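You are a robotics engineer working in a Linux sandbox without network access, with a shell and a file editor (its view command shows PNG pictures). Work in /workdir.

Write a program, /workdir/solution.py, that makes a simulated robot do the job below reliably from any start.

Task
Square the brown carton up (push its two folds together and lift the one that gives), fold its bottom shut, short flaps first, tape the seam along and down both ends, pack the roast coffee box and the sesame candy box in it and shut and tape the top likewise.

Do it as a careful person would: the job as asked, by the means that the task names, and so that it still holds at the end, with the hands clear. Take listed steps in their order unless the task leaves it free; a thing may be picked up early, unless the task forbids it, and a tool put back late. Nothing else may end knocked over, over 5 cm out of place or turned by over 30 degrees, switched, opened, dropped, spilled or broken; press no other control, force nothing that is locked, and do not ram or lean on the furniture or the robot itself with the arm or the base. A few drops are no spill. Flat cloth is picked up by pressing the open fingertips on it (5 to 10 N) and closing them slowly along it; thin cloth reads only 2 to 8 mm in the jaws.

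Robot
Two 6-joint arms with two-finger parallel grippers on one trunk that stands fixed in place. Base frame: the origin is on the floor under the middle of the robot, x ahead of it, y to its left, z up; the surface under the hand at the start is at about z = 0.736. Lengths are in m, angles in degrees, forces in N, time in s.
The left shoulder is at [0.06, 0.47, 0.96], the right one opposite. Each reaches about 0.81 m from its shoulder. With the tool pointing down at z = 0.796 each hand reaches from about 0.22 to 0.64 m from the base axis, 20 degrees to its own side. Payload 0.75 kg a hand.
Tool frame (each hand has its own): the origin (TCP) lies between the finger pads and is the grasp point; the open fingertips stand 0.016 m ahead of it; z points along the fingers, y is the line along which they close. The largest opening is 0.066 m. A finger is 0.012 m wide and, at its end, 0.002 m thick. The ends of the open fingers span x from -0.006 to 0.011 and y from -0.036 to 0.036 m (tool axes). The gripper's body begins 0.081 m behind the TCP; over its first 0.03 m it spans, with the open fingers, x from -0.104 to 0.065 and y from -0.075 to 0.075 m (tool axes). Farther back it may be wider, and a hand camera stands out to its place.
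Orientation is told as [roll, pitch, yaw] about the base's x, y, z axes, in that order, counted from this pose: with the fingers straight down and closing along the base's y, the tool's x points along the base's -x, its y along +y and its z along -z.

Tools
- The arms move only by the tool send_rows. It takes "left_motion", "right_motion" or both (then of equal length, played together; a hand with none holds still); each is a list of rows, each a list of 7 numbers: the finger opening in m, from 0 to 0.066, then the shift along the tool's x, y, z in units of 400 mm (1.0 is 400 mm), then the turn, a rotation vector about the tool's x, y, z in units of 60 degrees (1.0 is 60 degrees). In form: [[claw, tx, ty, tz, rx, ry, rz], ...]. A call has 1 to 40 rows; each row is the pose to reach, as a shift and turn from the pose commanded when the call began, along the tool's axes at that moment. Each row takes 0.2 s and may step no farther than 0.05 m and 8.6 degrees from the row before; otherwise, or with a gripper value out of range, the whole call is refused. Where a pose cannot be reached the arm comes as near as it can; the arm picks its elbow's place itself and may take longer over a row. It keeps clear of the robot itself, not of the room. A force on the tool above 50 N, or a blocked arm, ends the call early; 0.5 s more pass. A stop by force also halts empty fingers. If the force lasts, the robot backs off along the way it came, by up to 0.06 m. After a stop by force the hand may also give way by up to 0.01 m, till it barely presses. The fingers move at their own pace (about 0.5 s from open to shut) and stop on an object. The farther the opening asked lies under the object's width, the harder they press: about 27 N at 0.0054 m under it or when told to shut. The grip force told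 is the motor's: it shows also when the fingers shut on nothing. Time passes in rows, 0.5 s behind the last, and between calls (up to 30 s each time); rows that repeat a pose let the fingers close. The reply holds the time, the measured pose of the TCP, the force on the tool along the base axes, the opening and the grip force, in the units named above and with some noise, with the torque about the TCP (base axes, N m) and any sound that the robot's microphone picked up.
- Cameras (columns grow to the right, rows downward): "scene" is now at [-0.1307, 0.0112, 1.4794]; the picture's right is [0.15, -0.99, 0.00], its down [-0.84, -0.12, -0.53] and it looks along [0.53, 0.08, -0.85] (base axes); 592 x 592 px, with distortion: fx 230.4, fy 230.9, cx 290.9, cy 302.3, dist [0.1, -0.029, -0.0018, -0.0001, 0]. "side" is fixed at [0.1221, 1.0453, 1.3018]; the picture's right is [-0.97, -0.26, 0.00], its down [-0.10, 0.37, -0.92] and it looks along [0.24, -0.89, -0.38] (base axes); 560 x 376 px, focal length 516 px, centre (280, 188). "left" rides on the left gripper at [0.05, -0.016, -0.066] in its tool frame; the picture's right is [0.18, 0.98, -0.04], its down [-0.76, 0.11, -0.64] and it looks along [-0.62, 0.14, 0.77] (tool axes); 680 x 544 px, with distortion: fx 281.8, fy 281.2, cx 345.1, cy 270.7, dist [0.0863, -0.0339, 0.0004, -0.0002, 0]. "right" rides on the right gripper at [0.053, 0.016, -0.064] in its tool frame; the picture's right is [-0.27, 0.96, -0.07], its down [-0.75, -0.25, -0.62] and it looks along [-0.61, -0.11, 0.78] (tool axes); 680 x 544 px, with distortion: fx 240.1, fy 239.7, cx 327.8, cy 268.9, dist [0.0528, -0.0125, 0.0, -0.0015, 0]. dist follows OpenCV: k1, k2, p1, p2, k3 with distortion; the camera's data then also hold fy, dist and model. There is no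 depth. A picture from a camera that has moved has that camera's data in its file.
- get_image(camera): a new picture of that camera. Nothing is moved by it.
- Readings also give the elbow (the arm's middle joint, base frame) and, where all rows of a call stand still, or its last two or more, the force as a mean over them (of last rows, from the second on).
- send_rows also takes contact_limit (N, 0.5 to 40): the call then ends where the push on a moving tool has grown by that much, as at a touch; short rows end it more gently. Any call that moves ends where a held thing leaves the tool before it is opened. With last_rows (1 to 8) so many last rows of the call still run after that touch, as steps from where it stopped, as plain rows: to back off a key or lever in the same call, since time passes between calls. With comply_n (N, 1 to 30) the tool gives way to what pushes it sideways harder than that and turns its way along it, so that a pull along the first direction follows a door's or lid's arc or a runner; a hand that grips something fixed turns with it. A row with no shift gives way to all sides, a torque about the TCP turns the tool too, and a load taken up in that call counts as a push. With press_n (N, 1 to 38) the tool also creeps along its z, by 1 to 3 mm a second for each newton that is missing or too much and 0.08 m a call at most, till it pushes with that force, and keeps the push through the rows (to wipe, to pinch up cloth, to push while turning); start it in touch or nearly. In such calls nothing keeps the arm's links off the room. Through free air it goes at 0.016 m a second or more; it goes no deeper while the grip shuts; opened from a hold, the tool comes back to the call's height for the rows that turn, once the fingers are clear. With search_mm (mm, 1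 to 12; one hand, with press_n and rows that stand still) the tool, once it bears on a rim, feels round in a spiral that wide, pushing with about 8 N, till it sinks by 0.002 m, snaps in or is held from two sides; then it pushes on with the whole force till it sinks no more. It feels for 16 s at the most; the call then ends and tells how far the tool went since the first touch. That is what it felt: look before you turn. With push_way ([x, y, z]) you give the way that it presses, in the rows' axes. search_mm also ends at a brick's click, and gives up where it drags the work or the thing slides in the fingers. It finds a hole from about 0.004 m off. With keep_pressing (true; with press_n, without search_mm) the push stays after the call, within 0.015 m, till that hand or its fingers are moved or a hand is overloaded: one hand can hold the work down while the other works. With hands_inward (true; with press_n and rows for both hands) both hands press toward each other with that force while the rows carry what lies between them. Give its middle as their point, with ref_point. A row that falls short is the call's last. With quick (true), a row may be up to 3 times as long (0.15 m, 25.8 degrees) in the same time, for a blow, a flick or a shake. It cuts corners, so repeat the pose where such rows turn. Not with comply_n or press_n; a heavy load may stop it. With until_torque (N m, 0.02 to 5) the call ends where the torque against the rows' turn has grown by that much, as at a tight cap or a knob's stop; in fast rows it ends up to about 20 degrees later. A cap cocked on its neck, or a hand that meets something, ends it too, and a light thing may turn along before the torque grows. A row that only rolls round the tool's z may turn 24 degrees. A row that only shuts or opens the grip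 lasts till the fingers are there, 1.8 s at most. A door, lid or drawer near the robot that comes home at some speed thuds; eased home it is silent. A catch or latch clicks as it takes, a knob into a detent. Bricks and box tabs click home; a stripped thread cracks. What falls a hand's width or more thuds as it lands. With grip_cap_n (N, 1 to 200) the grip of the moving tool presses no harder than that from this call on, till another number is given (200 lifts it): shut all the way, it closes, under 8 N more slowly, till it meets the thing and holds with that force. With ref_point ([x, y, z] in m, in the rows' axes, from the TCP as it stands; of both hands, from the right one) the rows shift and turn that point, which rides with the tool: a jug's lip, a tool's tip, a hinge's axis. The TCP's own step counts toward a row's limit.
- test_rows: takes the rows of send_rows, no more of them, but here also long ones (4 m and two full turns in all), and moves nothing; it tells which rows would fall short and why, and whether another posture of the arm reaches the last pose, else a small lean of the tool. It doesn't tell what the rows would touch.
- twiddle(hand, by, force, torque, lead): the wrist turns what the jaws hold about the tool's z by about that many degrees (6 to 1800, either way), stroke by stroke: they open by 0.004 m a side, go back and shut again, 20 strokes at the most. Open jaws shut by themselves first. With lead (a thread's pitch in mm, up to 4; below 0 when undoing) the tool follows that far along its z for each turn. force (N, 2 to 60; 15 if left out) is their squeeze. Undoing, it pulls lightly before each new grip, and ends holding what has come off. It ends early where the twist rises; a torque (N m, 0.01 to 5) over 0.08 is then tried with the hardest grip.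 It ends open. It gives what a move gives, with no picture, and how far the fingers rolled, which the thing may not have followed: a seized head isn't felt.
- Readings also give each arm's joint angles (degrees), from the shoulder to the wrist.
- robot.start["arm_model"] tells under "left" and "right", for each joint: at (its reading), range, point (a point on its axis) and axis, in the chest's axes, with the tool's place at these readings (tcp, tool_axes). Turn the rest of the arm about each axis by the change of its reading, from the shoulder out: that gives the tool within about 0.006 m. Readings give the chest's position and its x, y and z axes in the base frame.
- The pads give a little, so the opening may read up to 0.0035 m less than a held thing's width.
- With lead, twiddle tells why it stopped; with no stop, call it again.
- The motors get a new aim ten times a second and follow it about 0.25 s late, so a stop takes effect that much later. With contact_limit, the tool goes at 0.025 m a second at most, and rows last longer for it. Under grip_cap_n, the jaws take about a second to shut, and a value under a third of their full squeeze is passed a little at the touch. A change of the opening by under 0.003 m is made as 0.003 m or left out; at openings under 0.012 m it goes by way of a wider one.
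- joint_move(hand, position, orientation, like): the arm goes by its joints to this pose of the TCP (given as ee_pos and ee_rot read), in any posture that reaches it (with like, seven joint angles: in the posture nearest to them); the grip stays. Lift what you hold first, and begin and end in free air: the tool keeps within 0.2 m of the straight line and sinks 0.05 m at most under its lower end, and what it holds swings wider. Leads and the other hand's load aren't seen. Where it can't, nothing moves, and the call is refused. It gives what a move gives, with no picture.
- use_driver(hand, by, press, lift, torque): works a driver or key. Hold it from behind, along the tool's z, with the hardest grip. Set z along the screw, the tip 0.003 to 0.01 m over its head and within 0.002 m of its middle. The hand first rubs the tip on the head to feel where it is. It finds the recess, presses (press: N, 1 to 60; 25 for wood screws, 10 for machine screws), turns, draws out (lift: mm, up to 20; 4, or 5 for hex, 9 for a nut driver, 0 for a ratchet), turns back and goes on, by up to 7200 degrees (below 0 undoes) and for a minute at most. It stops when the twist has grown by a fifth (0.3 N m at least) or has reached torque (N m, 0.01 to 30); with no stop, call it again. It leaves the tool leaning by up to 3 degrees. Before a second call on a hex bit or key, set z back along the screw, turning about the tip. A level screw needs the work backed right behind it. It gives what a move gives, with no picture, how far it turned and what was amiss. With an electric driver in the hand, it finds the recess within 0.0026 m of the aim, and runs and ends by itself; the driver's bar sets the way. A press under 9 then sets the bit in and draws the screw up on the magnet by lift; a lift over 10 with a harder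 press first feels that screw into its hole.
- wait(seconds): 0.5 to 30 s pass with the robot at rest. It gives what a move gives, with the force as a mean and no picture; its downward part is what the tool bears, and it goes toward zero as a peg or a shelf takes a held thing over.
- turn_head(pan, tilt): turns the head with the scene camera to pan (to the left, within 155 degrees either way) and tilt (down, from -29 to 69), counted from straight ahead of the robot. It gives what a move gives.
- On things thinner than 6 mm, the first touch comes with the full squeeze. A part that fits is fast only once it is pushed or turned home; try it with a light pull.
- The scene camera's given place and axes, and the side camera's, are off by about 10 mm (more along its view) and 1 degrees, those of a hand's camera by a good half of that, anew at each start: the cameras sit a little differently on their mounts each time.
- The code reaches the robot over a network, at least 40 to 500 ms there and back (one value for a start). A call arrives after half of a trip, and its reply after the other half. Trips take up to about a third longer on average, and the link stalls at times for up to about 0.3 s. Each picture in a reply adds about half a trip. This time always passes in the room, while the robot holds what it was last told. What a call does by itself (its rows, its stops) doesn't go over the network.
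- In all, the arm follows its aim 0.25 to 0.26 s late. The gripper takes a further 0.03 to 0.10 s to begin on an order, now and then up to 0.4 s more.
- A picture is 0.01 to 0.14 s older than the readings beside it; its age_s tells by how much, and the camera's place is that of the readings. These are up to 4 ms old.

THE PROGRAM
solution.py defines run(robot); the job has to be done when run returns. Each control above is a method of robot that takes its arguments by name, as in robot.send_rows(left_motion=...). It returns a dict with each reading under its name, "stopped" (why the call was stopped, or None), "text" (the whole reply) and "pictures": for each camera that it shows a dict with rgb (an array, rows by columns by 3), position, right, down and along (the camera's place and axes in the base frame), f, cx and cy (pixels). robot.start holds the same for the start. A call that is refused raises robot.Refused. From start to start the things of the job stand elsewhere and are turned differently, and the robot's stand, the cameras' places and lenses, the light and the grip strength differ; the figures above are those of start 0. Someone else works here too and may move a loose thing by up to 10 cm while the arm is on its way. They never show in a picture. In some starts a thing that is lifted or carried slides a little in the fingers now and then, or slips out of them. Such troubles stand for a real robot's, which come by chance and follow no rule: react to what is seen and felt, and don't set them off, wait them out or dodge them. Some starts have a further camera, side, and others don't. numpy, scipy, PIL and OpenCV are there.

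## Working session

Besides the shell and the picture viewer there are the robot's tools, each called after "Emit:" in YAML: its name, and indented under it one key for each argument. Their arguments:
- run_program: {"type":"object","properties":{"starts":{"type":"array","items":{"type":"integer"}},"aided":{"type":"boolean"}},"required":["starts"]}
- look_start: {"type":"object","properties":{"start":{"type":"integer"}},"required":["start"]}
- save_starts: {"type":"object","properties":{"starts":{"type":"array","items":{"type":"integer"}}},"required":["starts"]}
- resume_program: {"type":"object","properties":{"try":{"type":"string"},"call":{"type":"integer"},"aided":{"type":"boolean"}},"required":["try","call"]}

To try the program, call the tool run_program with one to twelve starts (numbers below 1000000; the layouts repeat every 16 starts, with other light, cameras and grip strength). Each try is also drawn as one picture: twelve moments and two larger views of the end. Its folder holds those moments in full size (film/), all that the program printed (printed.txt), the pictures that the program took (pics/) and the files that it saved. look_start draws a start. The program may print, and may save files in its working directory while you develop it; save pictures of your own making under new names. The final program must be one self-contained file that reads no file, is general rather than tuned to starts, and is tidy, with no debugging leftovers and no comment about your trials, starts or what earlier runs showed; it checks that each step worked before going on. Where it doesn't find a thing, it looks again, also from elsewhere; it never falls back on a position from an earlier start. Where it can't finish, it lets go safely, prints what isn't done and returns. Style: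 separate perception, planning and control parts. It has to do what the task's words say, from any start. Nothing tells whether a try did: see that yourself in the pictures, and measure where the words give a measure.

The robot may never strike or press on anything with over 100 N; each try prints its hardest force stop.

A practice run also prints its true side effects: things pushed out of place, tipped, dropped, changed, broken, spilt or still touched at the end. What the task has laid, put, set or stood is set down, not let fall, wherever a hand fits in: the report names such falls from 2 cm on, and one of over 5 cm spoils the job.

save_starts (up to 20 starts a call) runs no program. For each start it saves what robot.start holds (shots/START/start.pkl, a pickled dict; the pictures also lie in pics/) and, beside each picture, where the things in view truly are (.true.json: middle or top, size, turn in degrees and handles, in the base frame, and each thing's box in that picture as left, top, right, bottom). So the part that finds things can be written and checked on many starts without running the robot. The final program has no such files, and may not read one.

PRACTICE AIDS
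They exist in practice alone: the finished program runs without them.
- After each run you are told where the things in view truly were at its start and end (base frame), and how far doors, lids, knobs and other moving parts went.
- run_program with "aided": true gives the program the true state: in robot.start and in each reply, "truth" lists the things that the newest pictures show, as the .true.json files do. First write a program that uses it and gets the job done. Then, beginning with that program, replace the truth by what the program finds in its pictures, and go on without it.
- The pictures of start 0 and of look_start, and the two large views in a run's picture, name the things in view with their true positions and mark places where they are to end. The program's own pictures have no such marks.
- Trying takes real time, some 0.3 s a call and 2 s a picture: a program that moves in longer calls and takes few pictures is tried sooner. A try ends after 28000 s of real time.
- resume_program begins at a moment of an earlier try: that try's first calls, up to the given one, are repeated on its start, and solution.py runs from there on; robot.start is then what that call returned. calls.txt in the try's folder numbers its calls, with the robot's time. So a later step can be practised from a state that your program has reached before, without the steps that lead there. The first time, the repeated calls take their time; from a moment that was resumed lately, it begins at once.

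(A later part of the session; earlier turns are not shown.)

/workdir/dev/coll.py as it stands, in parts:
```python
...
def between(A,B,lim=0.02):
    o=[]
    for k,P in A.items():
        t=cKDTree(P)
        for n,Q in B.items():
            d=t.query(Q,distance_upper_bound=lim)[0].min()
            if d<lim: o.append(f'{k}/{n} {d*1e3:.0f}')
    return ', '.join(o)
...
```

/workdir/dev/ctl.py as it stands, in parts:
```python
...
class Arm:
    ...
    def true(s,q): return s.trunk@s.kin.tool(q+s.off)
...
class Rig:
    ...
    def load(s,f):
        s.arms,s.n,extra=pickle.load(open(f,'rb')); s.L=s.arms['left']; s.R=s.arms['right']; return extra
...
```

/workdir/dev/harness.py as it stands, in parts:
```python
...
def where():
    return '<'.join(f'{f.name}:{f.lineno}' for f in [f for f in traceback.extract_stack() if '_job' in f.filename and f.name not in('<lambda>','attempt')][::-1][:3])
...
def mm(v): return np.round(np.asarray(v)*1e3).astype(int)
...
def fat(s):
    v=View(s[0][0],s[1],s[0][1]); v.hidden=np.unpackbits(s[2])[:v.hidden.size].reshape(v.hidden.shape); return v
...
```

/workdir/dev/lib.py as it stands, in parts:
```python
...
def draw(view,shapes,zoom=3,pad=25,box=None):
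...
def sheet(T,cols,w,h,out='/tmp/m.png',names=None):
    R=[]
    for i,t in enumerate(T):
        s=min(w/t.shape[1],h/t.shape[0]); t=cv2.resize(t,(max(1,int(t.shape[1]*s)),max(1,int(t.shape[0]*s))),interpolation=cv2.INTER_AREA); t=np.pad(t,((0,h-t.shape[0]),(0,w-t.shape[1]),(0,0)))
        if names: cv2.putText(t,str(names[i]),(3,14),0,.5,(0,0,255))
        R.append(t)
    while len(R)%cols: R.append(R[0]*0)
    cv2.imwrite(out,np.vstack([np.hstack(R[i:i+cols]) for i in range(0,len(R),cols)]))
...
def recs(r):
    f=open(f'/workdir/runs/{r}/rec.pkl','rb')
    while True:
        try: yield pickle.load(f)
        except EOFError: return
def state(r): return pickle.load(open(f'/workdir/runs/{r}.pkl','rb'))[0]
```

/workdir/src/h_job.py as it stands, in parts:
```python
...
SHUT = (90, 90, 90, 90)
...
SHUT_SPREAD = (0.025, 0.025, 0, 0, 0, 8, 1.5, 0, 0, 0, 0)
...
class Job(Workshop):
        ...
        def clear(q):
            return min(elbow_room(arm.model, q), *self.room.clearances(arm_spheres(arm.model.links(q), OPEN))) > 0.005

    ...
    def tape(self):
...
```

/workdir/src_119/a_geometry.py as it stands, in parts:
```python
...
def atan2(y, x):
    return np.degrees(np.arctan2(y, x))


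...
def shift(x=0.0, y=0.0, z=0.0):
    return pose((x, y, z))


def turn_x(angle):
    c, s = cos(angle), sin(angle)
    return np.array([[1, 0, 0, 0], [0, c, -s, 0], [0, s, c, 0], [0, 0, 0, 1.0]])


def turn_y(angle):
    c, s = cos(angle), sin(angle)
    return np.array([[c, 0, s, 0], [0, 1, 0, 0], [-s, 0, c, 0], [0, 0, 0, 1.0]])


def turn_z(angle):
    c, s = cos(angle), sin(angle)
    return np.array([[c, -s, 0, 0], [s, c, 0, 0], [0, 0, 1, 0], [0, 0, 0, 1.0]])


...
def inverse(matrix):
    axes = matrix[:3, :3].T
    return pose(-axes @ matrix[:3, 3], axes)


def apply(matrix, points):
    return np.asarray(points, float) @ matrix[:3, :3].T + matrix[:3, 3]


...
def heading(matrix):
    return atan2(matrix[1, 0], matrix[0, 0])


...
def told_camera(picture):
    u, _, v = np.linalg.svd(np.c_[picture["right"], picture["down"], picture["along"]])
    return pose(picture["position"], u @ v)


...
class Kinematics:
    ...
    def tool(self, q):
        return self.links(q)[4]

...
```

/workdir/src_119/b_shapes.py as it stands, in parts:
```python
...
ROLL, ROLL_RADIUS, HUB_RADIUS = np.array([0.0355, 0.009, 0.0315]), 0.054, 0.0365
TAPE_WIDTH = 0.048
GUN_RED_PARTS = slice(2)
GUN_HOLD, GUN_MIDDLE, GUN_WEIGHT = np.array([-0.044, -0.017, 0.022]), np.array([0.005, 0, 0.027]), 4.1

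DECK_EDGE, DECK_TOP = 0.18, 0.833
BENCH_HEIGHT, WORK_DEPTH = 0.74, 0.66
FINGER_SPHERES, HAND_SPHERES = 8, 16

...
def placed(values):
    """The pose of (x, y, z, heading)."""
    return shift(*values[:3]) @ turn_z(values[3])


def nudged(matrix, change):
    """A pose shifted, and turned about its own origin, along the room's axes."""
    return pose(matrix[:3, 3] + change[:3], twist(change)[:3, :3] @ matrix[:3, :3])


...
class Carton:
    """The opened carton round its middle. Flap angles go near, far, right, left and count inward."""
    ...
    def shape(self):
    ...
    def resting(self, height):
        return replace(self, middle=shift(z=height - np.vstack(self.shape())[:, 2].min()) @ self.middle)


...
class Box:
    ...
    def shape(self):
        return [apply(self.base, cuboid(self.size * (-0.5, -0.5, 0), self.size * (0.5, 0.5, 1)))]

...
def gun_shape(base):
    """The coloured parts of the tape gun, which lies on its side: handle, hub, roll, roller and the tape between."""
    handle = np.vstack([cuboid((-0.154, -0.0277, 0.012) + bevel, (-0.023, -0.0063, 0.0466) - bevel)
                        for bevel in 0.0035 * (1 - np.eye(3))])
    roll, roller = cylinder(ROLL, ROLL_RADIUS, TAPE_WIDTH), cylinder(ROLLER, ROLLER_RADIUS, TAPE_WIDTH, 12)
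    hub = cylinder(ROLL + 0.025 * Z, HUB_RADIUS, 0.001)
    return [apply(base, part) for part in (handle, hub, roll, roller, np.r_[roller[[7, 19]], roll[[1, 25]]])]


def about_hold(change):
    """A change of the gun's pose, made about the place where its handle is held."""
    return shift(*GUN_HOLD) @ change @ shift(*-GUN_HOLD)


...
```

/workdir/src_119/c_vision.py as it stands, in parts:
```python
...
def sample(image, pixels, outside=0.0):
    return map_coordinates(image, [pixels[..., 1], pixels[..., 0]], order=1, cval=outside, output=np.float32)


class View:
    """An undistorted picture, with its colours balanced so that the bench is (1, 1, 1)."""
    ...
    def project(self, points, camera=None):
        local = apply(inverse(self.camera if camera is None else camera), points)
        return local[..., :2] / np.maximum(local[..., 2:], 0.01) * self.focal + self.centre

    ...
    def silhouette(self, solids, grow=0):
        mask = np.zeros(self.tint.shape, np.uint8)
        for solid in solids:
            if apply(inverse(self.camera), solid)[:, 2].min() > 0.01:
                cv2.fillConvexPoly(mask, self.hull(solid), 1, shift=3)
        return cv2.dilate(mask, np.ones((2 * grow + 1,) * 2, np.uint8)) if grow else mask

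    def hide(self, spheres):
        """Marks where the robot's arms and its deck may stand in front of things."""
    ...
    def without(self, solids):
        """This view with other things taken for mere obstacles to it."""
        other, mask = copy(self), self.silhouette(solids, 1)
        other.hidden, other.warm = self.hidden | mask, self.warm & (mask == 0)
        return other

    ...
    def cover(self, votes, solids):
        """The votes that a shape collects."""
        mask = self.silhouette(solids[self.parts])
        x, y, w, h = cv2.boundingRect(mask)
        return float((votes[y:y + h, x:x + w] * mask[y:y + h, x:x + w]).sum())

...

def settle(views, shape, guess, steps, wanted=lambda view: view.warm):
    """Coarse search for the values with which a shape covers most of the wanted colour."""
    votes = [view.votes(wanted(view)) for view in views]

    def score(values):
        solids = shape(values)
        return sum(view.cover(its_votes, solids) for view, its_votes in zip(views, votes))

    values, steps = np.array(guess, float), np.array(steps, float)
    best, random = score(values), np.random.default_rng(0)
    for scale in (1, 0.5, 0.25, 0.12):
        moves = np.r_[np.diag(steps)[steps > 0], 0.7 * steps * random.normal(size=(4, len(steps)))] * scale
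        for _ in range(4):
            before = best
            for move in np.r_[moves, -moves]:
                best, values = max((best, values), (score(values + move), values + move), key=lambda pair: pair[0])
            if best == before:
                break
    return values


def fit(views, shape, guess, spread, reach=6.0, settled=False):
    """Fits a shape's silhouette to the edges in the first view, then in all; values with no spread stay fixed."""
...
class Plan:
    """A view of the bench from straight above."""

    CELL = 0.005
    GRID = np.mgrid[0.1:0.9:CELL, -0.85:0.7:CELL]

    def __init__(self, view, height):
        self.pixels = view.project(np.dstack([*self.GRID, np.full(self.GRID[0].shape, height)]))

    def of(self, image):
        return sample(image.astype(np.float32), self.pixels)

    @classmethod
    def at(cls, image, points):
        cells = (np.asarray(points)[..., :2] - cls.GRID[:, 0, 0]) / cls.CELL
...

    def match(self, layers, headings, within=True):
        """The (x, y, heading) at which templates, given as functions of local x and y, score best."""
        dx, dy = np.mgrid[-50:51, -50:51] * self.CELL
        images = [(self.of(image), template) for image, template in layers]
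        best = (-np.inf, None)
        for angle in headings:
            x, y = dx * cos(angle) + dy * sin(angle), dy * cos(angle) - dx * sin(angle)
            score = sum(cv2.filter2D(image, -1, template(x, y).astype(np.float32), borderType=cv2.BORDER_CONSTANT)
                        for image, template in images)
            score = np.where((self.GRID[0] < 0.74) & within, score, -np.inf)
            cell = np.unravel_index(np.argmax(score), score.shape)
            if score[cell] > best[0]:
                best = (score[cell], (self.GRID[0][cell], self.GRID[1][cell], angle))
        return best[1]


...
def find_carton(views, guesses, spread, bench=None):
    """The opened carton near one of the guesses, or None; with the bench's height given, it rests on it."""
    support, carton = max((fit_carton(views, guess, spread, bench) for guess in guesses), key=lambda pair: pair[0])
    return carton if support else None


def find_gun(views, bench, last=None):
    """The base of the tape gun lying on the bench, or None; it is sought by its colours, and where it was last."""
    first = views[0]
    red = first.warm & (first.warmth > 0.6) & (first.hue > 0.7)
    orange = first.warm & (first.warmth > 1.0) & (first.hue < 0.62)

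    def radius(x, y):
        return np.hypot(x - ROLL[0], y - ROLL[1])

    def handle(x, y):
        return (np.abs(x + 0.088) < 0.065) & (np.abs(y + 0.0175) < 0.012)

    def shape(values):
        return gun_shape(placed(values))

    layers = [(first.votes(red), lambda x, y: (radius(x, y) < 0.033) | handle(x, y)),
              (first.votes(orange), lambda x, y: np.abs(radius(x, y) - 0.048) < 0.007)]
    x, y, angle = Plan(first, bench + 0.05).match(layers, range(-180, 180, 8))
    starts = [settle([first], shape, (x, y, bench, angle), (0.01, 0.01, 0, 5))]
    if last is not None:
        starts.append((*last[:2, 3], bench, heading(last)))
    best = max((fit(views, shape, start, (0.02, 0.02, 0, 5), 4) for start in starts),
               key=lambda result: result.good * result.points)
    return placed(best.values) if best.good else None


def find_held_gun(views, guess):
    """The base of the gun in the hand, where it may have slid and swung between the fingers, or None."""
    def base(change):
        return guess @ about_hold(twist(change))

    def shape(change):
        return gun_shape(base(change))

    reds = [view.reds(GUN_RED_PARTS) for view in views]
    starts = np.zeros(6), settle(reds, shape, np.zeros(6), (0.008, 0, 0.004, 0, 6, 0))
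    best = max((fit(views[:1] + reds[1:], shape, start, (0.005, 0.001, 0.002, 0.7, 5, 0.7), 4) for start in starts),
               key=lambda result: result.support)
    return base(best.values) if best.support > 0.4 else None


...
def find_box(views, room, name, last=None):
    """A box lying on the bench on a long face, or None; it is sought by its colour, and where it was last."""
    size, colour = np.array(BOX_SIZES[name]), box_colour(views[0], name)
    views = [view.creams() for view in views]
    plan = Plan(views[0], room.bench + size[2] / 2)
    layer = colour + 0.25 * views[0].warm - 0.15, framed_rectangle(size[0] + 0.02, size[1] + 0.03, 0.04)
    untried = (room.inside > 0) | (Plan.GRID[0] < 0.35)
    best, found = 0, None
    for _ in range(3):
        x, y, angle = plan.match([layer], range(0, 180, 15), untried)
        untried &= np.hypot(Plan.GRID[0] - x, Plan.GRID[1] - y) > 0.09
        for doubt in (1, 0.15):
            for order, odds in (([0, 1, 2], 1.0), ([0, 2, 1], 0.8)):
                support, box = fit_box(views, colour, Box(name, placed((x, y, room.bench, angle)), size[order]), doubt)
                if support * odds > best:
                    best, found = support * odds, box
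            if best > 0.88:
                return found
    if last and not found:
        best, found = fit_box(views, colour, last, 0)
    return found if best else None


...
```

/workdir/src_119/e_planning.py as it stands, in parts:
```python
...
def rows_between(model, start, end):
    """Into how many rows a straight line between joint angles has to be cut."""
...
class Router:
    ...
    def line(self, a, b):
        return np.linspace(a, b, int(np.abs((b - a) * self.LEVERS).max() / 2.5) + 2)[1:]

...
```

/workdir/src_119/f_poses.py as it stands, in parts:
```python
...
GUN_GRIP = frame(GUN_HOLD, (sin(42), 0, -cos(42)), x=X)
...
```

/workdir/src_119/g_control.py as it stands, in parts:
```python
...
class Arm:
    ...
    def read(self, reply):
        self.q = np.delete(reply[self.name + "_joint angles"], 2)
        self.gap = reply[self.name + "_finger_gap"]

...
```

```bash
cd /workdir/dev; cat > _a.py <<'E'
from harness import *
import glob
for k in range(16):
    t={}
    for j in range(k,140,16):
        for f in glob.glob(f'/workdir/shots/{j}/pics/*.true.json'): t.update({x['name']:x for x in json.load(open(f))['things']})
    g=t.get('red tape gun')
    print(k,g and (np.round(g['centre'],3),g['yaw']),[(n[:14],np.round(x['centre'][:2],2).tolist(),x.get('yaw'),x['size']) for n,x in t.items() if 'centre' in x and not n.startswith(('brown','red tape','roast','sesame')) and x['centre'][1]<0.1 and x['centre'][0]<0.85])
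E
python3 _a.py; cd ..; for r in 088_start46 092_start49 092_start53 094_start63 102_start85 110_start87 110_start89 110_start93 114_start228 114_start231 119_start236 119_start241 119_start242 119_start245; do echo $r $(grep -h "right hand): the held\|tape gun" runs/$r/printed.txt | cut -c1-70 | head -3); grep -h -A40 "STOP.*\(bring\|return\|lift\)_gun" runs/$r/log.txt 2>/dev/null | grep see_gun | head -1 | cut -c1-150; done
```

```text
0 (array([ 0.417, -0.532,  0.765]), -29.0) [('carton leaflet', [0.73, -0.26], -95.0, [0.42, 0.193, 0.265])]
1 (array([ 0.488, -0.407,  0.772]), 14.0) [('carton leaflet', [0.76, -0.11], -88.0, [0.42, 0.193, 0.265])]
2 (array([ 0.512, -0.475,  0.761]), 14.0) []
3 None []
4 (array([ 0.46 , -0.447,  0.772]), -39.0) [('carton leaflet', [0.78, -0.33], -100.0, [0.42, 0.193, 0.265])]
5 (array([ 0.414, -0.433,  0.775]), -5.0) [('carton leaflet', [0.8, -0.01], -99.0, [0.42, 0.193, 0.265])]
6 (array([ 0.518, -0.534,  0.76 ]), -2.0) []
7 (array([ 0.482, -0.599,  0.771]), -38.0) [('carton leaflet', [0.81, -0.32], -95.0, [0.42, 0.193, 0.265])]
8 (array([ 0.355, -0.547,  0.76 ]), 5.0) [('carton leaflet', [0.7, -0.28], -92.0, [0.42, 0.193, 0.265])]
9 (array([ 0.465, -0.517,  0.767]), 56.0) [('carton leaflet', [0.76, -0.08], -85.0, [0.42, 0.193, 0.265])]
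10 None [('carton leaflet', [0.66, -0.03], -97.0, [0.42, 0.193, 0.265])]
11 (array([ 0.512, -0.513,  0.761]), -25.0) []
12 (array([ 0.458, -0.61 ,  0.774]), -33.0) []
13 (array([ 0.445, -0.438,  0.779]), 41.0) [('carton leaflet', [0.73, -0.18], -90.0, [0.42, 0.193, 0.265])]
14 (array([ 0.433, -0.59 ,  0.765]), -2.0) [('carton leaflet', [0.78, -0.17], -89.0, [0.42, 0.193, 0.265])]
15 (array([ 0.509, -0.432,  0.774]), 60.0) [('carton leaflet', [0.77, -0.03], -80.0, [0.42, 0.193, 0.265])]
088_start46 STOP 286 lift_gun:572<tape:690 stopped in row 8 (right hand): the held 287 Trying again, because stopped in row 8 (right hand): the held thin
293 see_gun [restore_gun:609<tape:689] [ 0.432 -0.597  0.735] -0 err [2 0 0] handle [1 0 0] sup [0.89] 0.4s
092_start49 STOP 350 swing:126<travel:133<return_gun:599 heard: thud stopped in ro 351 Trying again, because stopped in row 6 (right hand): the held thin 383 Trying again, because the tape gun is not to be seen
383 see_gun [restore_gun:609<tape:694] FAILED (the tape gun is not to be seen) guess  sup [0.25, 0.67, 0.5, 0.0, 0.64, 0.5] 2.5s
092_start53 STOP 338 swing:126<travel:133<return_gun:599 heard: thud stopped in ro 339 Trying again, because stopped in row 24 (right hand): the held thi
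349 see_gun [restore_gun:609<tape:694] [ 0.493 -0.394  0.744] -36 err [3 0 0] handle [2 0 0] sup [0.93] 0.4s
094_start63 STOP 290 swing:126<travel:133<bring_gun:584 heard: thud stopped in row 291 Trying again, because stopped in row 31 (right hand): the held thi
297 see_gun [restore_gun:612<tape:697] [ 0.641 -0.244  0.742] 146 err [-1  3  0] handle [0 4 0] sup [1.0] 0.4s
102_start85 STOP 330 lift_gun:621<tape:745 stopped in row 8 (right hand): the held 331 Trying again, because stopped in row 8 (right hand): the held thin
337 see_gun [restore_gun:658<tape:744] [ 0.431 -0.439  0.745] -9 err [2 0 0] handle [1 1 0] sup [0.9] 0.3s
110_start87 STOP 682 swing:132<travel:139<bring_gun:653 stopped in row 8 (right ha 683 Trying again, because stopped in row 8 (right hand): the held thin
689 see_gun [restore_gun:681<tape:767] [ 0.426 -0.522  0.743] -78 err [-4  0  1] handle [-3  1  1] sup [0.84] 0.3s
110_start89 STOP 399 swing:132<travel:139<return_gun:671 stopped in row 35 (right 400 Trying again, because stopped in row 35 (right hand): the held thi
410 see_gun [restore_gun:681<tape:772] [ 0.603 -0.392  0.735] 140 sup [0.94] 0.3s
110_start93 STOP 573 swing:132<travel:139<bring_gun:653 stopped in row 4 (right ha 574 Trying again, because stopped in row 4 (right hand): the held thin
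580 see_gun [restore_gun:681<tape:767] [ 0.461 -0.465  0.748] 31 err [ 6  1 -1] handle [ 8  0 -1] sup [0.9] 0.3s
114_start228 Trying again, because stopped in row 8 (right hand): the held thing le
114_start231 Trying again, because stopped in row 1 (right hand): the held thing le
119_start236 Trying again, because stopped in row 13 (right hand): the held thing l
119_start241 Trying again, because stopped in row 4 (right hand): the held thing le
119_start242 Trying again, because the tape gun does not sit in the hand
119_start245 Trying again, because stopped in row 28 (right hand): the held thing l
```

```bash
cd /workdir/dev; ls ../runs/092_start49/v*gun.pkl; cat > _a.py <<'E'
from harness import *
import glob
T=[]
for f in sorted(glob.glob('/workdir/runs/092_start49/v38*_gun.pkl'))+['/workdir/runs/115_start233/v675_gun.pkl']:
    d=pickle.load(open(f,'rb')); print(f,len(d['views']),d['truth'].get('red tape gun'),d['bench'])
for r in ('092_start49','115_start233'):
    fs=sorted(glob.glob(f'/workdir/runs/{r}/pics/*_right.png'))[-4:]
    for f in fs[-2:]: T.append(cv2.imread(f))
    f=sorted(glob.glob(f'/workdir/runs/{r}/pics/*_scene.png'))[-3]
    im=cv2.imread(f); T.append(cv2.resize(im[170:370,220:520],None,fx=3,fy=3,interpolation=cv2.INTER_CUBIC))
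sheet(T,3,500,380)
E
python3 _a.py
```

```text
../runs/092_start49/v064_gun.pkl
../runs/092_start49/v297_gun.pkl
../runs/092_start49/v301_gun.pkl
../runs/092_start49/v313_held_gun.pkl
../runs/092_start49/v383_gun.pkl
../runs/092_start49/v413_gun.pkl
../runs/092_start49/v438_gun.pkl
../runs/092_start49/v455_gun.pkl
/workdir/runs/092_start49/v383_gun.pkl 2 None 0.7419287896898122
/workdir/runs/115_start233/v675_gun.pkl 2 {'name': 'red tape gun', 'centre': [0.448, -0.237, 0.787], 'size': [0.307, 0.125, 0.058], 'yaw': -176.0, 'tilt': 90, 'foot_top_z': [0.674, 0.9], 'handles': [[0.542, -0.23, 0.77]]} 0.733745376463152
```

View /tmp/m.png

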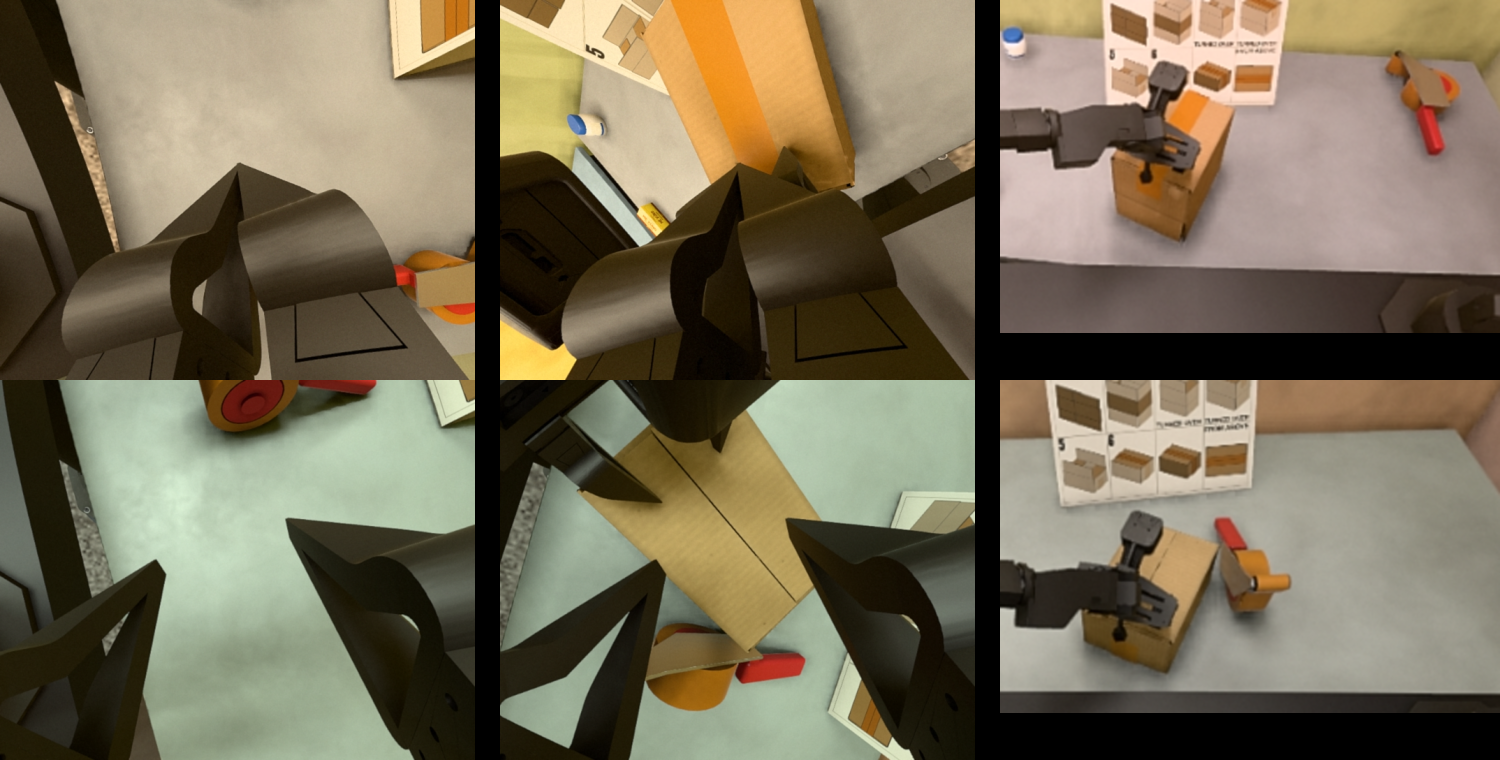

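```bash
cd /workdir/dev; cat gunswing.py; sed -n 135,232p ../src/a_geometry.py; cat > _a.py <<'E'
from harness import *
J=state('115_start233/fold2')
for r in recs('115_start233'):
    if 'bring_gun' in r['where'] or ('return_gun' in r['where'] and 'swing' in r['where']):
        print(r['n'],r['where'],len(r['track']))
        Q=[prev]+list(r['track'][::2])
        for a,b in zip(Q,Q[1:]):
            n=rows_between(J.right.told,a,b)
            for q in np.linspace(a,b,n//4+2)[1:]:
                g=J.right.model.tool(q)@inverse(GUN_GRIP); print('   ',q.round(0),'mid',mm(apply(g,GUN_MIDDLE)-J.room.bench*Z),'low',mm(np.vstack(gun_shape(g))[:,2].min()-J.room.bench),'up',g[2,:3].round(1))
        if r['n']>400: break
    if r['arm']=='right': prev=r['aim']
E
python3 _a.py
```

```text
from harness import *
for r in sys.argv[1:]:
    J=state(r+'/fold'); R=[x for x in recs(r) if x['arm']=='right']
    for key in ('bring_gun','return_gun'):
        i=next(i for i,x in enumerate(R) if x['where'].startswith('swing') and key in x['where'])
        a=R[i-1]['aim']; 
        if key=='return_gun': b=best_path(J.right.model,[raised(J.gun@GUN_GRIP,h) for h in (.05,0)],a); b=b[0] if b else R[i]['aim']
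        else: b=R[i]['aim']
        print(r,key,a.round(),b.round())
        s=''
        for q in np.linspace(a,b,9):
            g=J.right.model.tool(q)@inverse(GUN_GRIP); low=np.vstack(gun_bulk(g))[:,2].min()-J.room.bench
            s+=f' ({g[0,3]:.2f},{g[1,3]:.2f} h{low*100:.0f} t{acos(g[2,2]):.0f})'
        print('  ',s)
class FellShort(Stopped):
    """An arm could not follow its rows."""


# ----------------------------------------------------------------------------
# Arm model
# ----------------------------------------------------------------------------

class Kinematics:
    """Six-joint arm with a spherical wrist and a camera, with the link lengths that the robot tells."""

    FLANGE = pose(axes=[[0, 0, 1], [0, 1, 0], [-1, 0, 0]])

    def __init__(self, hand, start):
        model = start["arm_model"][hand]
        points = np.array(model["point"])
        self.sign = np.sign(model["axis"][0][2])
        self.shoulder = points[1] + np.round(start["chest position"], 3)
        self.limits = np.delete(np.array(model["range"]), 2, axis=0)
        upper = points[3] - points[1]
        self.upper = norm(upper)
        self.crank = atan2(upper @ np.cross(model["axis"][1], Z), upper[2]) - model["at"][1]
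        self.fore = norm(points[5] - points[3])
        self.hand = norm(model["tcp"] - points[5])
        tool = read_pose(start[hand + "_ee_pos"], start[hand + "_ee_rot"])
        self.mount = inverse(tool) @ told_camera(start["pictures"][hand])
        self.trunk, self.offsets = np.eye(4), np.zeros(6)

    def corrected(self, trunk, offsets, mount_error):
        other = copy(self)
        other.trunk, other.offsets, other.mount = trunk, offsets, self.mount @ twist(mount_error)
        return other

    def links(self, q):
        """Frames at the shoulder, the elbow, the wrist (before and after its bend) and the tool."""
        q = q + self.offsets
        shoulder = self.trunk @ pose(self.shoulder) @ turn_z(self.sign * q[0]) @ turn_y(q[1] + self.crank - 90)
        elbow = shoulder @ shift(self.upper) @ turn_y(q[2] - self.crank)
        wrist = elbow @ shift(self.fore) @ turn_x(self.sign * q[3])
        bent = wrist @ turn_y(q[4])
        return shoulder, elbow, wrist, bent, bent @ shift(self.hand) @ turn_x(self.sign * q[5]) @ self.FLANGE

    def tool(self, q):
        return self.links(q)[4]

    def camera(self, q):
        return self.tool(q) @ self.mount

    def margin(self, q):
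        """How far the joints are from the ends of their ranges."""
        return min((q - self.limits[:, 0]).min(), (self.limits[:, 1] - q).min())

    def postures(self, tool):
        """Both sets of joint angles for a tool pose, whatever their ranges; none if it is too far."""
        tool = inverse(self.trunk) @ tool
        wrist = tool[:3, 3] - tool[:3, 2] * self.hand - self.shoulder
        span = norm(wrist)
        if span > self.upper + self.fore - 0.002:
            return []
        waist = atan2(wrist[1], wrist[0])
        lift = acos((self.upper ** 2 + span ** 2 - self.fore ** 2) / (2 * self.upper * span))
        knee = acos((self.upper ** 2 + self.fore ** 2 - span ** 2) / (2 * self.upper * self.fore))
        shoulder = 90 - atan2(wrist[2], norm(wrist[:2])) - lift - self.crank
        elbow = 180 - knee + self.crank
        m = (turn_z(waist) @ turn_y(shoulder + elbow - 90)).T @ tool @ self.FLANGE.T
        roll, bend, spin = atan2(m[1, 0], -m[2, 0]), acos(m[0, 0]), atan2(m[0, 1], m[0, 2])
        return [wrap(np.array([self.sign * waist, shoulder, elbow, self.sign * (roll + flip),
                               bend * cos(flip), self.sign * (spin + flip)]) - self.offsets) for flip in (0, 180)]

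    def nearest(self, tool, near):
        return min(self.postures(tool), key=lambda q: np.abs(wrap(q - near)).sum(), default=None)

    def solve(self, tool, near):
        """The joint angles for a tool pose that follow on from given ones, or None."""
        q = self.nearest(tool, near)
        return q if q is not None and self.margin(q) > 1 and np.abs(q - near).max() < 180 else None

    def joint_axes(self, links):
        shoulder, elbow, wrist, bent, _ = links
        axes = np.array([self.sign * Z, shoulder[:3, 1], shoulder[:3, 1],
                         self.sign * elbow[:3, 0], wrist[:3, 1], self.sign * bent[:3, 0]])
        return axes, np.array([link[:3, 3] for link in (shoulder, shoulder, elbow, wrist, wrist, wrist)])

    def jacobian(self, q):
        links = self.links(q)
        axes, origins = self.joint_axes(links)
        return np.c_[np.cross(axes, links[4][:3, 3] - origins), axes].T

    def weight_torques(self, q):
        links = self.links(q)
        axes, origins = self.joint_axes(links)
        torques = np.zeros(6)
        for joints, mass, middle in ((2, 0.79, apply(links[0], (0.227, 0, 0))),
                                     (3, 0.73, apply(links[1], (0.187, 0, 0))),
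                                     (5, 0.72, apply(links[4], (-0.008, 0, -0.1)))):
            lever = np.cross(middle - origins[:joints], -9.81 * mass * Z)
            torques[:joints] += (lever * axes[:joints]).sum(axis=1)
        return torques
364 swing:132<travel:139<bring_gun:653 2
    [-25.  25. 108.  53.  58.  36.] mid [ 488 -474  115] low 76 up [-0.1 -0.3  1. ]
    [-19.  22. 103.  51.  60.  21.] mid [ 496 -441  142] low 86 up [-0.2 -0.5  0.8]
    [-12.  19.  99.  48.  61.   5.] mid [ 503 -408  171] low 100 up [-0.4 -0.6  0.7]
    [ -6.  16.  94.  45.  63. -11.] mid [ 510 -376  203] low 122 up [-0.6 -0.6  0.5]
    [  1.  13.  90.  42.  65. -27.] mid [ 516 -341  240] low 140 up [-0.8 -0.5  0.3]
    [  7.  10.  85.  39.  66. -42.] mid [ 519 -303  284] low 156 up [-0.9 -0.3  0.1]
    [ 14.   7.  81.  37.  68. -58.] mid [ 516 -261  334] low 185 up [-1.   0.   0.1]
399 swing:132<travel:139<return_gun:671 8
    [ 93.   5.  85. -64.  69.  36.] mid [235 -21 409] low 258 up [-0.8  0.6 -0.1]
    [ 86.   2.  80. -67.  70.  38.] mid [288 -51 469] low 315 up [-0.8  0.5 -0.3]
    [ 73.   3.  77. -50.  70.  44.] mid [344 -82 427] low 268 up [-0.9  0.3 -0.2]
    [ 60.   4.  73. -33.  69.  49.] mid [ 387 -109  401] low 255 up [-1. -0. -0.]
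    [ 47.   6.  70. -17.  68.  54.] mid [ 425 -134  395] low 271 up [-0.9 -0.3  0.2]
    [34.  7. 66. -0. 67. 60.] mid [ 466 -160  409] low 319 up [-0.8 -0.6  0.3]
    [19.  7. 76. 11. 66. 57.] mid [ 504 -247  350] low 269 up [-0.7 -0.6  0.5]
    [ 4.  8. 85. 21. 64. 53.] mid [ 519 -338  302] low 227 up [-0.5 -0.5  0.7]
    [-12.   8.  94.  32.  62.  50.] mid [ 516 -426  263] low 198 up [-0.4 -0.5  0.8]
    [-19.  15. 100.  41.  60.  50.] mid [ 512 -455  197] low 146 up [-0.2 -0.4  0.9]
    [-25.  22. 107.  49.  57.  50.] mid [ 499 -484  136] low 101 up [-0.1 -0.2  1. ]
    [-32.  28. 113.  58.  55.  50.] mid [ 478 -511   81] low 60 up [-0. -0.  1.]
624 swing:132<travel:139<bring_gun:653 2
    [-26.  24. 111.  56.  55.  35.] mid [ 484 -473  106] low 68 up [-0.1 -0.3  1. ]
    [-19.  21. 108.  53.  55.  18.] mid [ 485 -439  124] low 67 up [-0.2 -0.5  0.8]
    [-13.  18. 106.  51.  56.   1.] mid [ 488 -408  142] low 71 up [-0.4 -0.6  0.7]
    [ -6.  15. 103.  49.  56. -17.] mid [ 492 -377  163] low 82 up [-0.6 -0.6  0.5]
    [  0.  12. 101.  46.  56. -34.] mid [ 499 -345  189] low 88 up [-0.8 -0.5  0.3]
    [  7.   9.  99.  44.  56. -51.] mid [ 504 -308  220] low 93 up [-0.9 -0.3  0.1]
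    [ 13.   6.  96.  42.  56. -69.] mid [ 506 -267  259] low 110 up [-1.  -0.   0.1]
```

```bash
cd /workdir/dev; cat > _a.py <<'E'
from harness import *
import glob
d=pickle.load(open('/workdir/runs/115_start233/v675_gun.pkl','rb')); t=d['truth']['red tape gun']; A=d['A']
c=apply(A,t['centre']); base=shift(*c)@turn_z(t['yaw']+heading(A))@turn_y(-20.5)@turn_x(-90)@shift(z=-.029)
def rect(v,base):
    x,y=np.meshgrid(np.arange(-.17,.17,.0004),np.arange(.08,-.08,-.0004)); px=v.project(apply(base,np.dstack([x,y,0*x])))
    im=(np.dstack([sample(v.rgb[...,k],px) for k in(2,1,0)])*170).clip(0,255).astype(np.uint8)
    for a in np.arange(-.16,.17,.02): u=int((a+.17)/.0004); cv2.line(im,(u,0),(u,400),(255,0,0) if abs(a)<1e-6 else (200,200,0),1); cv2.putText(im,f'{a*1e3:.0f}',(u,12),0,.35,(0,0,255))
    for a in np.arange(-.06,.07,.02): u=int((.08-a)/.0004); cv2.line(im,(0,u),(850,u),(255,0,0) if abs(a)<1e-6 else (200,200,0),1); cv2.putText(im,f'{a*1e3:.0f}',(0,u),0,.35,(0,0,255))
    return im
T=[rect(fat(d['views'][1]),base)]
# lying gun seen from the hand
d=pickle.load(open('/workdir/runs/115_start233/v648_gun.pkl','rb')); T.append(rect(fat(d['views'][1]),d['result']))
# 238: told camera
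def told(f):
    p=json.load(open(f[:-3]+'json')); p['rgb']=cv2.imread(f)[...,::-1]; v=View(p,told_camera(p)); v.hide(np.zeros((0,4))); return v
b=shift(.636,-.468,.782)@turn_z(80)@turn_y(-7.1)@turn_x(90)@shift(z=-.029)
for f in('801_right','804_scene'):
    v=told(f'/workdir/runs/119_start238/pics/{f}.png'); sh=lambda c:gun_shape(nudged(b,c)); c=settle([v],sh,np.zeros(6),(.01,.01,0,0,0,3),lambda v:v.warm&(v.warmth>.9)); T.append(rect(v,nudged(b,c)))
sheet(T,2,850,400)
E
python3 _a.py
```

```text
(no output)
```

View /tmp/m.png

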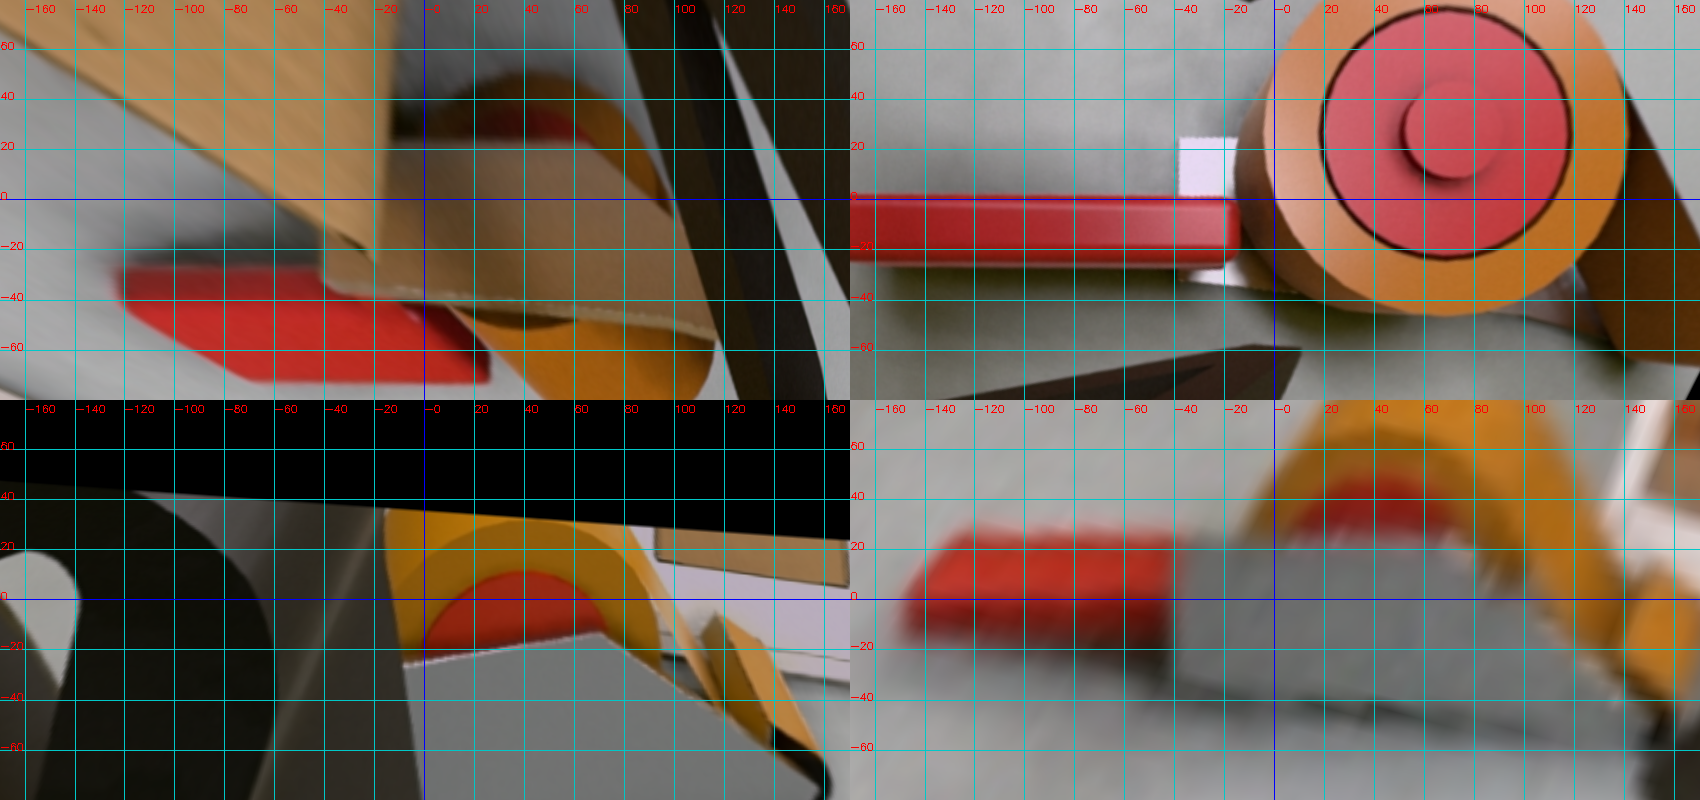

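```bash
cd /workdir; cat dev/ed.py; grep -n "wanted\|\.match(\|settle(" src/*.py
python3 - <<'E'
import re
def sub(f,a,b):
    s=open(f).read(); assert s.count(a)==1,(f,a,s.count(a)); open(f,'w').write(s.replace(a,b))
B,V='/workdir/src/b_shapes.py','/workdir/src/c_vision.py'
sub(B,'''np.array([0.005, 0, 0.027]), 4.1
''','''np.array([0.005, 0, 0.027]), 4.1
GUN_PLATE = [(-0.039, -0.033, 0), (-0.039, 0.023, 0), (0.066, 0.023, 0), (0.15, -0.045, 0), (0.145, -0.059, 0)]
GUN_RESTS = {side: shift(z=height) @ turn_y(-rise) @ turn_x(side) @ shift(z=-0.029)
             for side, height, rise in ((0, 0.029, 0), (90, 0.046, 7.1), (180, 0.028, 0), (270, 0.049, 20.5))}
''')
sub(B,'''"""The coloured parts of the tape gun, which lies on its side: handle, hub, roll, roller and the tape between."""''',
'''"""The coloured parts of the tape gun, above its side plate: handle, hub, roll, roller and the tape between."""''')
sub(B,'''def about_hold(change):''','''def gun_side(base):
    """How far the resting gun is rolled from lying on its plate: onto its belly, its hub or its back."""
    return round(atan2(base[2, 1], base[2, 2]) / 90) % 4 * 90


def gun_footing(base):
    """The level pose on the bench under the resting gun."""
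    return base @ inverse(GUN_RESTS[gun_side(base)])


def about_hold(change):''')
sub(V,'''def settle(views, shape, guess, steps, wanted=lambda view: view.warm):
    """Coarse search for the values with which a shape covers most of the wanted colour."""
    votes = [view.votes(wanted(view)) for view in views]

    def score(values):
        solids = shape(values)
        return sum(view.cover(its_votes, solids) for view, its_votes in zip(views, votes))

    values''','''def settle(views, shape, guess, steps):
    """Coarse search for the values with which a shape covers most of what is warm."""
    def score(values):
        solids = shape(values)
        return sum(view.cover(its_votes, solids) for view, its_votes in zip(views, votes))

    votes = [view.votes(view.warm) for view in views]
    return climb(score, guess, steps)


def climb(score, guess, steps):
    values''')
sub(V,'''    def match(self, layers, headings, within=True):''','''    def match(self, layers, headings, within=NEAR):''')
sub(V,'''np.where((self.GRID[0] < 0.74) & within, score''','''np.where(within, score''')
sub(V,'''-0.85:0.7:CELL]
''','''-0.85:0.7:CELL]
    NEAR = GRID[0] < 0.74
''')
sub(V,'''untried = (room.inside > 0) | (Plan.GRID[0] < 0.35)''','''untried = Plan.NEAR & ((room.inside > 0) | (Plan.GRID[0] < 0.35))''')
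s=open(V).read(); a=s.index('def find_gun('); b=s.index('def find_held_gun(')
s=s[:a]+'''class GunColours:
    """Where a view shows the red of the gun's handle and hub, and the orange of its tape."""

    def __init__(self, view):
        self.view = view
        self.red = view.votes(view.warm & (view.warmth > 0.6) & (view.hue > 0.7))
        self.orange = view.votes(view.warm & (view.warmth > 1.0) & (view.hue < 0.62))

    def screen(self, base):
        """The gun's plate, if it is on the camera's side of the coloured parts."""
        return [apply(base, GUN_PLATE)] * int((inverse(base) @ self.view.camera)[2, 3] < 0)

    def likeness(self, base):
        """The votes that the red and the orange parts collect, as far as they show."""
        (handle, hub, *tape), plate = gun_shape(base), self.screen(base)
        red, orange = map(self.view.silhouette, ([handle, hub - len(plate) * TAPE_WIDTH * base[:3, 2]], tape))
        screened = self.view.silhouette(plate)
        return self.red[red > screened].sum() + self.orange[orange > red | screened].sum()

    def rough_place(self, bench):
        """The footing that the colours suggest if the gun lies on its plate; otherwise its roll is about right."""
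        def radius(x, y):
            return np.hypot(x - ROLL[0], y - ROLL[1])

        def handle(x, y):
            return (np.abs(x + 0.088) < 0.065) & (np.abs(y + 0.0175) < 0.012)

        layers = [(self.red, lambda x, y: (radius(x, y) < 0.033) | handle(x, y)),
                  (self.orange, lambda x, y: np.abs(radius(x, y) - 0.048) < 0.007)]
        x, y, angle = Plan(self.view, bench + 0.05).match(layers, range(-180, 180, 8), True)
        return placed((x, y, bench, angle))


def fit_gun(colours, rest, start):
    """How well the views bear out a gun that rests in this way near a footing's (x, y, z, heading), and its base."""
    views = [each.view.without(each.screen(placed(start) @ rest)) for each in colours]
    result = fit(views, lambda values: gun_shape(placed(values) @ rest), start, (0.02, 0.02, 0, 5), 4)
    base = placed(result.values) @ rest
    return result.good * sum(each.likeness(base) for each in colours), base


def find_gun(views, bench, last=None):
    """The base of the tape gun on the bench, on any side, or None; it is sought by colour, and where it was last."""
    colours = [GunColours(view) for view in views]
    likeness, place = colours[0].likeness, colours[0].rough_place(bench)
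    footings = [place @ shift(*ROLL) @ turn_z(turn) @ shift(*-ROLL) for turn in range(0, 360, 15)]
    fits = [] if last is None else [fit_gun(colours, GUN_RESTS[gun_side(last)], placing(gun_footing(last)))]
    for rest in GUN_RESTS.values():
        start = placing(max(footings, key=lambda footing: likeness(footing @ rest)))
        start = climb(lambda values: likeness(placed(values) @ rest), start, (0.015, 0.015, 0, 8))
        fits.append(fit_gun(colours, rest, start))
    votes, base = max(fits, key=lambda pair: pair[0])
    return base if votes > 0 else None


'''+s[b:]
open(V,'w').write(s)
sub(B,'''def nudged(''','''def placing(matrix):
    return np.r_[matrix[:3, 3], heading(matrix)]


def nudged(''')
E
cat > dev/gunsides.py <<'E'
"""find_gun on the pictures of guns that landed on another side"""
from harness import *
import glob
def told(f):
    p=json.load(open(f[:-3]+'json')); p['rgb']=cv2.imread(f)[...,::-1]; v=View(p,told_camera(p)); v.hide(np.zeros((0,4))); return v
F=lib.fit_gun; R=[]
def f2(c,r,s): o=F(c,r,s); R.append(f'{gun_side(r)}:{o[0]:.0f}/{LAST[-1].support:.2f}/{LAST[-1].points}'); return o
lib.fit_gun=f2
if __name__=='__main__':
    T=[]
    for r,bench,up in(('119_start238',.736,90),('119_start239',.745,90),('115_start233',.738,90),('092_start49',.743,0)):
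        for f in sorted(glob.glob(f'/workdir/runs/{r}/pics/*_scene.png'))[-3:]+sorted(glob.glob(f'/workdir/runs/{r}/pics/*_right.png'))[-2:]:
            v=told(f); c=Carton(placed((.385,-.06,0,-25)),90,SHUT,up).resting(bench); c=find_carton([v],[c],SHUT_SPREAD,bench) or c
            v=v.without(c.shape()); R.clear(); t=time.time(); g=find_gun([v],bench)
            print(f[14:],R,g is not None and (gun_side(g),placing(gun_footing(g))),f'{time.time()-t:.1f}s')
            T.append(draw(v,[gun_shape(g)] if g is not None else [],3 if 'scene' in f else 1))
    sheet(T,5,330,240)
E
cd dev; python3 gunsides.py
```

```text
import glob
def sub(a,b,n=1):
    fs=[f for f in sorted(glob.glob('/workdir/src/[a-z]_*.py')) if a in open(f).read()]; c=sum(open(f).read().count(a) for f in fs)
    assert c and (n==0 or c==n),(c,a)
    for f in fs: s=open(f).read(); open(f,'w').write(s.replace(a,b))
def func(name,text):
    """replace a whole def/class by name"""
    import re
    hits=[]
    for f in sorted(glob.glob('/workdir/src/[a-z]_*.py')):
        L=open(f).read().split('\n')
        hits+=[(f,i) for i,l in enumerate(L) if re.match(r'\s*(def|class) '+name+r'\b',l) and len(l)-len(l.lstrip())<=4]
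    assert len(hits)==1,(name,hits)
    f,i=hits[0]; L=open(f).read().split('\n'); ind=len(L[i])-len(L[i].lstrip()); j=i+1
    while j<len(L) and (not L[j].strip() or len(L[j])-len(L[j].lstrip())>ind): j+=1
    if text:
        while not L[j-1].strip(): j-=1
    open(f,'w').write('\n'.join(L[:i]+(text.strip('\n').split('\n') if text else [])+L[j:]))

def stmt(start,text):
    """replace the (possibly multi-line) logical line that begins with `start`; text is indented like it"""
    hits=[(f,i) for f in sorted(glob.glob('/workdir/src/[a-z]_*.py')) for i,l in enumerate(open(f).read().split('\n')) if l.strip().startswith(start)]
    assert len(hits)==1,(start,hits)
    f,i=hits[0]; L=open(f).read().split('\n'); ind=L[i][:len(L[i])-len(L[i].lstrip())]; j=i; d=0
    while True:
        d+=sum(map(L[j].count,'([{'))-sum(map(L[j].count,')]}')); j+=1
        if d<=0: break
    open(f,'w').write('\n'.join(L[:i]+[ind+l if l else '' for l in text.split('\n')]+L[j:]))
src/c_vision.py:92:    def votes(self, wanted):
src/c_vision.py:94:        return np.where(wanted, 1.0, self.hidden - 1.0).astype(np.float32)
src/c_vision.py:177:def settle(views, shape, guess, steps, wanted=lambda view: view.warm):
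src/c_vision.py:178:    """Coarse search for the values with which a shape covers most of the wanted colour."""
src/c_vision.py:179:    votes = [view.votes(wanted(view)) for view in views]
src/c_vision.py:277:    x, y, angle = Plan(scene, bench + 0.01).match([(scene.votes(card_pixels(scene)), template)], range(-180, 0, 4))
src/c_vision.py:300:        results.append(fit(views, shape, settle(views[:1], shape, start, spread), spread))
src/c_vision.py:305:        results.append(fit(views, shape, settle(views[:1], shape, start, spread), spread))
src/c_vision.py:333:    x, y, angle = Plan(first, bench + 0.05).match(layers, range(-180, 180, 8))
src/c_vision.py:334:    starts = [settle([first], shape, (x, y, bench, angle), (0.01, 0.01, 0, 5))]
src/c_vision.py:351:    starts = np.zeros(6), settle(reds, shape, np.zeros(6), (0.008, 0, 0.004, 0, 6, 0))
src/c_vision.py:377:    start = settle(views, shape, np.zeros(10), doubt * np.array([0.01, 0.01, 0, 0, 0, 15, 0, 0, 0, 0]))
src/c_vision.py:394:        x, y, angle = plan.match([layer], range(0, 180, 15), untried)
src/d_calibration.py:32:        error = settle([view], shape, np.zeros(6), (0.02, 0.02, 0.008, 0, 0, 3), card_pixels)
119_start238/pics/797_scene.png ['0:-0/0.37/34', '90:513/0.94/63', '180:-91/0.51/41', '270:-0/0.15/8'] (90, array([ 0.667, -0.47 ,  0.736, 80.704])) 0.8s
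119_start238/pics/800_scene.png ['0:-0/0.35/33', '90:507/0.92/61', '180:-0/0.49/39', '270:-0/0.16/9'] (90, array([ 0.667, -0.469,  0.736, 80.932])) 0.8s
119_start238/pics/804_scene.png ['0:-0/0.40/36', '90:512/0.93/62', '180:-0/0.49/39', '270:-0/0.17/10'] (90, array([ 0.667, -0.47 ,  0.736, 80.695])) 0.7s
119_start238/pics/801_right.png ['0:0/0.13/4', '90:0/0.06/2', '180:0/0.15/6', '270:0/0.10/2'] False 0.8s
119_start238/pics/805_right.png ['0:0/0.25/3', '90:0/0.12/1', '180:-0/0.03/1', '270:0/0.19/6'] False 0.7s
119_start239/pics/681_scene.png ['0:0/0.41/9', '90:0/0.00/0', '180:0/0.00/0', '270:0/0.00/0'] False 0.6s
119_start239/pics/684_scene.png ['0:-0/0.19/5', '90:0/0.00/0', '180:0/0.00/0', '270:0/0.00/0'] False 0.6s
119_start239/pics/688_scene.png ['0:0/0.18/3', '90:0/0.00/0', '180:0/0.00/0', '270:0/0.00/0'] False 0.6s
119_start239/pics/685_right.png ['0:0/0.21/21', '90:0/0.14/10', '180:0/0.05/4', '270:11135/0.65/48'] (270, array([  0.447,  -0.24 ,   0.745, 179.102])) 0.8s
119_start239/pics/689_right.png ['0:0/0.19/12', '90:0/0.07/3', '180:0/0.19/6', '270:0/0.40/14'] False 0.9s
115_start233/pics/723_scene.png ['0:0/0.17/5', '90:0/0.00/0', '180:-0/0.25/5', '270:0/0.00/0'] False 0.6s
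115_start233/pics/726_scene.png ['0:0/0.20/5', '90:0/0.00/0', '180:-0/0.20/4', '270:0/0.00/0'] False 0.6s
115_start233/pics/730_scene.png ['0:-0/0.10/1', '90:0/0.00/0', '180:-0/0.00/0', '270:0/0.00/0'] False 0.6s
115_start233/pics/727_right.png ['0:0/0.19/8', '90:-0/0.15/5', '180:0/0.04/2', '270:8161/0.70/16'] (270, array([   0.436,   -0.221,    0.738, -176.32 ])) 0.7s
115_start233/pics/731_right.png ['0:0/0.13/2', '90:0/0.00/0', '180:0/0.20/3', '270:0/0.00/0'] False 0.7s
092_start49/pics/480_scene.png ['0:-0/0.26/11', '90:-0/0.55/6', '180:0/0.00/0', '270:0/0.00/0'] False 0.6s
092_start49/pics/483_scene.png ['0:0/0.29/2', '90:0/0.57/4', '180:0/0.00/0', '270:0/0.00/0'] False 0.5s
092_start49/pics/487_scene.png ['0:0/0.00/0', '90:-78/0.68/13', '180:-0/0.20/4', '270:0/0.00/0'] False 0.6s
092_start49/pics/484_right.png ['0:0/0.44/8', '90:560/0.67/12', '180:0/0.19/3', '270:0/0.48/13'] (90, array([ 0.279, -0.753,  0.743, 69.685])) 0.7s
092_start49/pics/488_right.png ['0:0/0.00/0', '90:0/0.00/0', '180:0/0.00/0', '270:0/0.08/2'] False 0.7s
```

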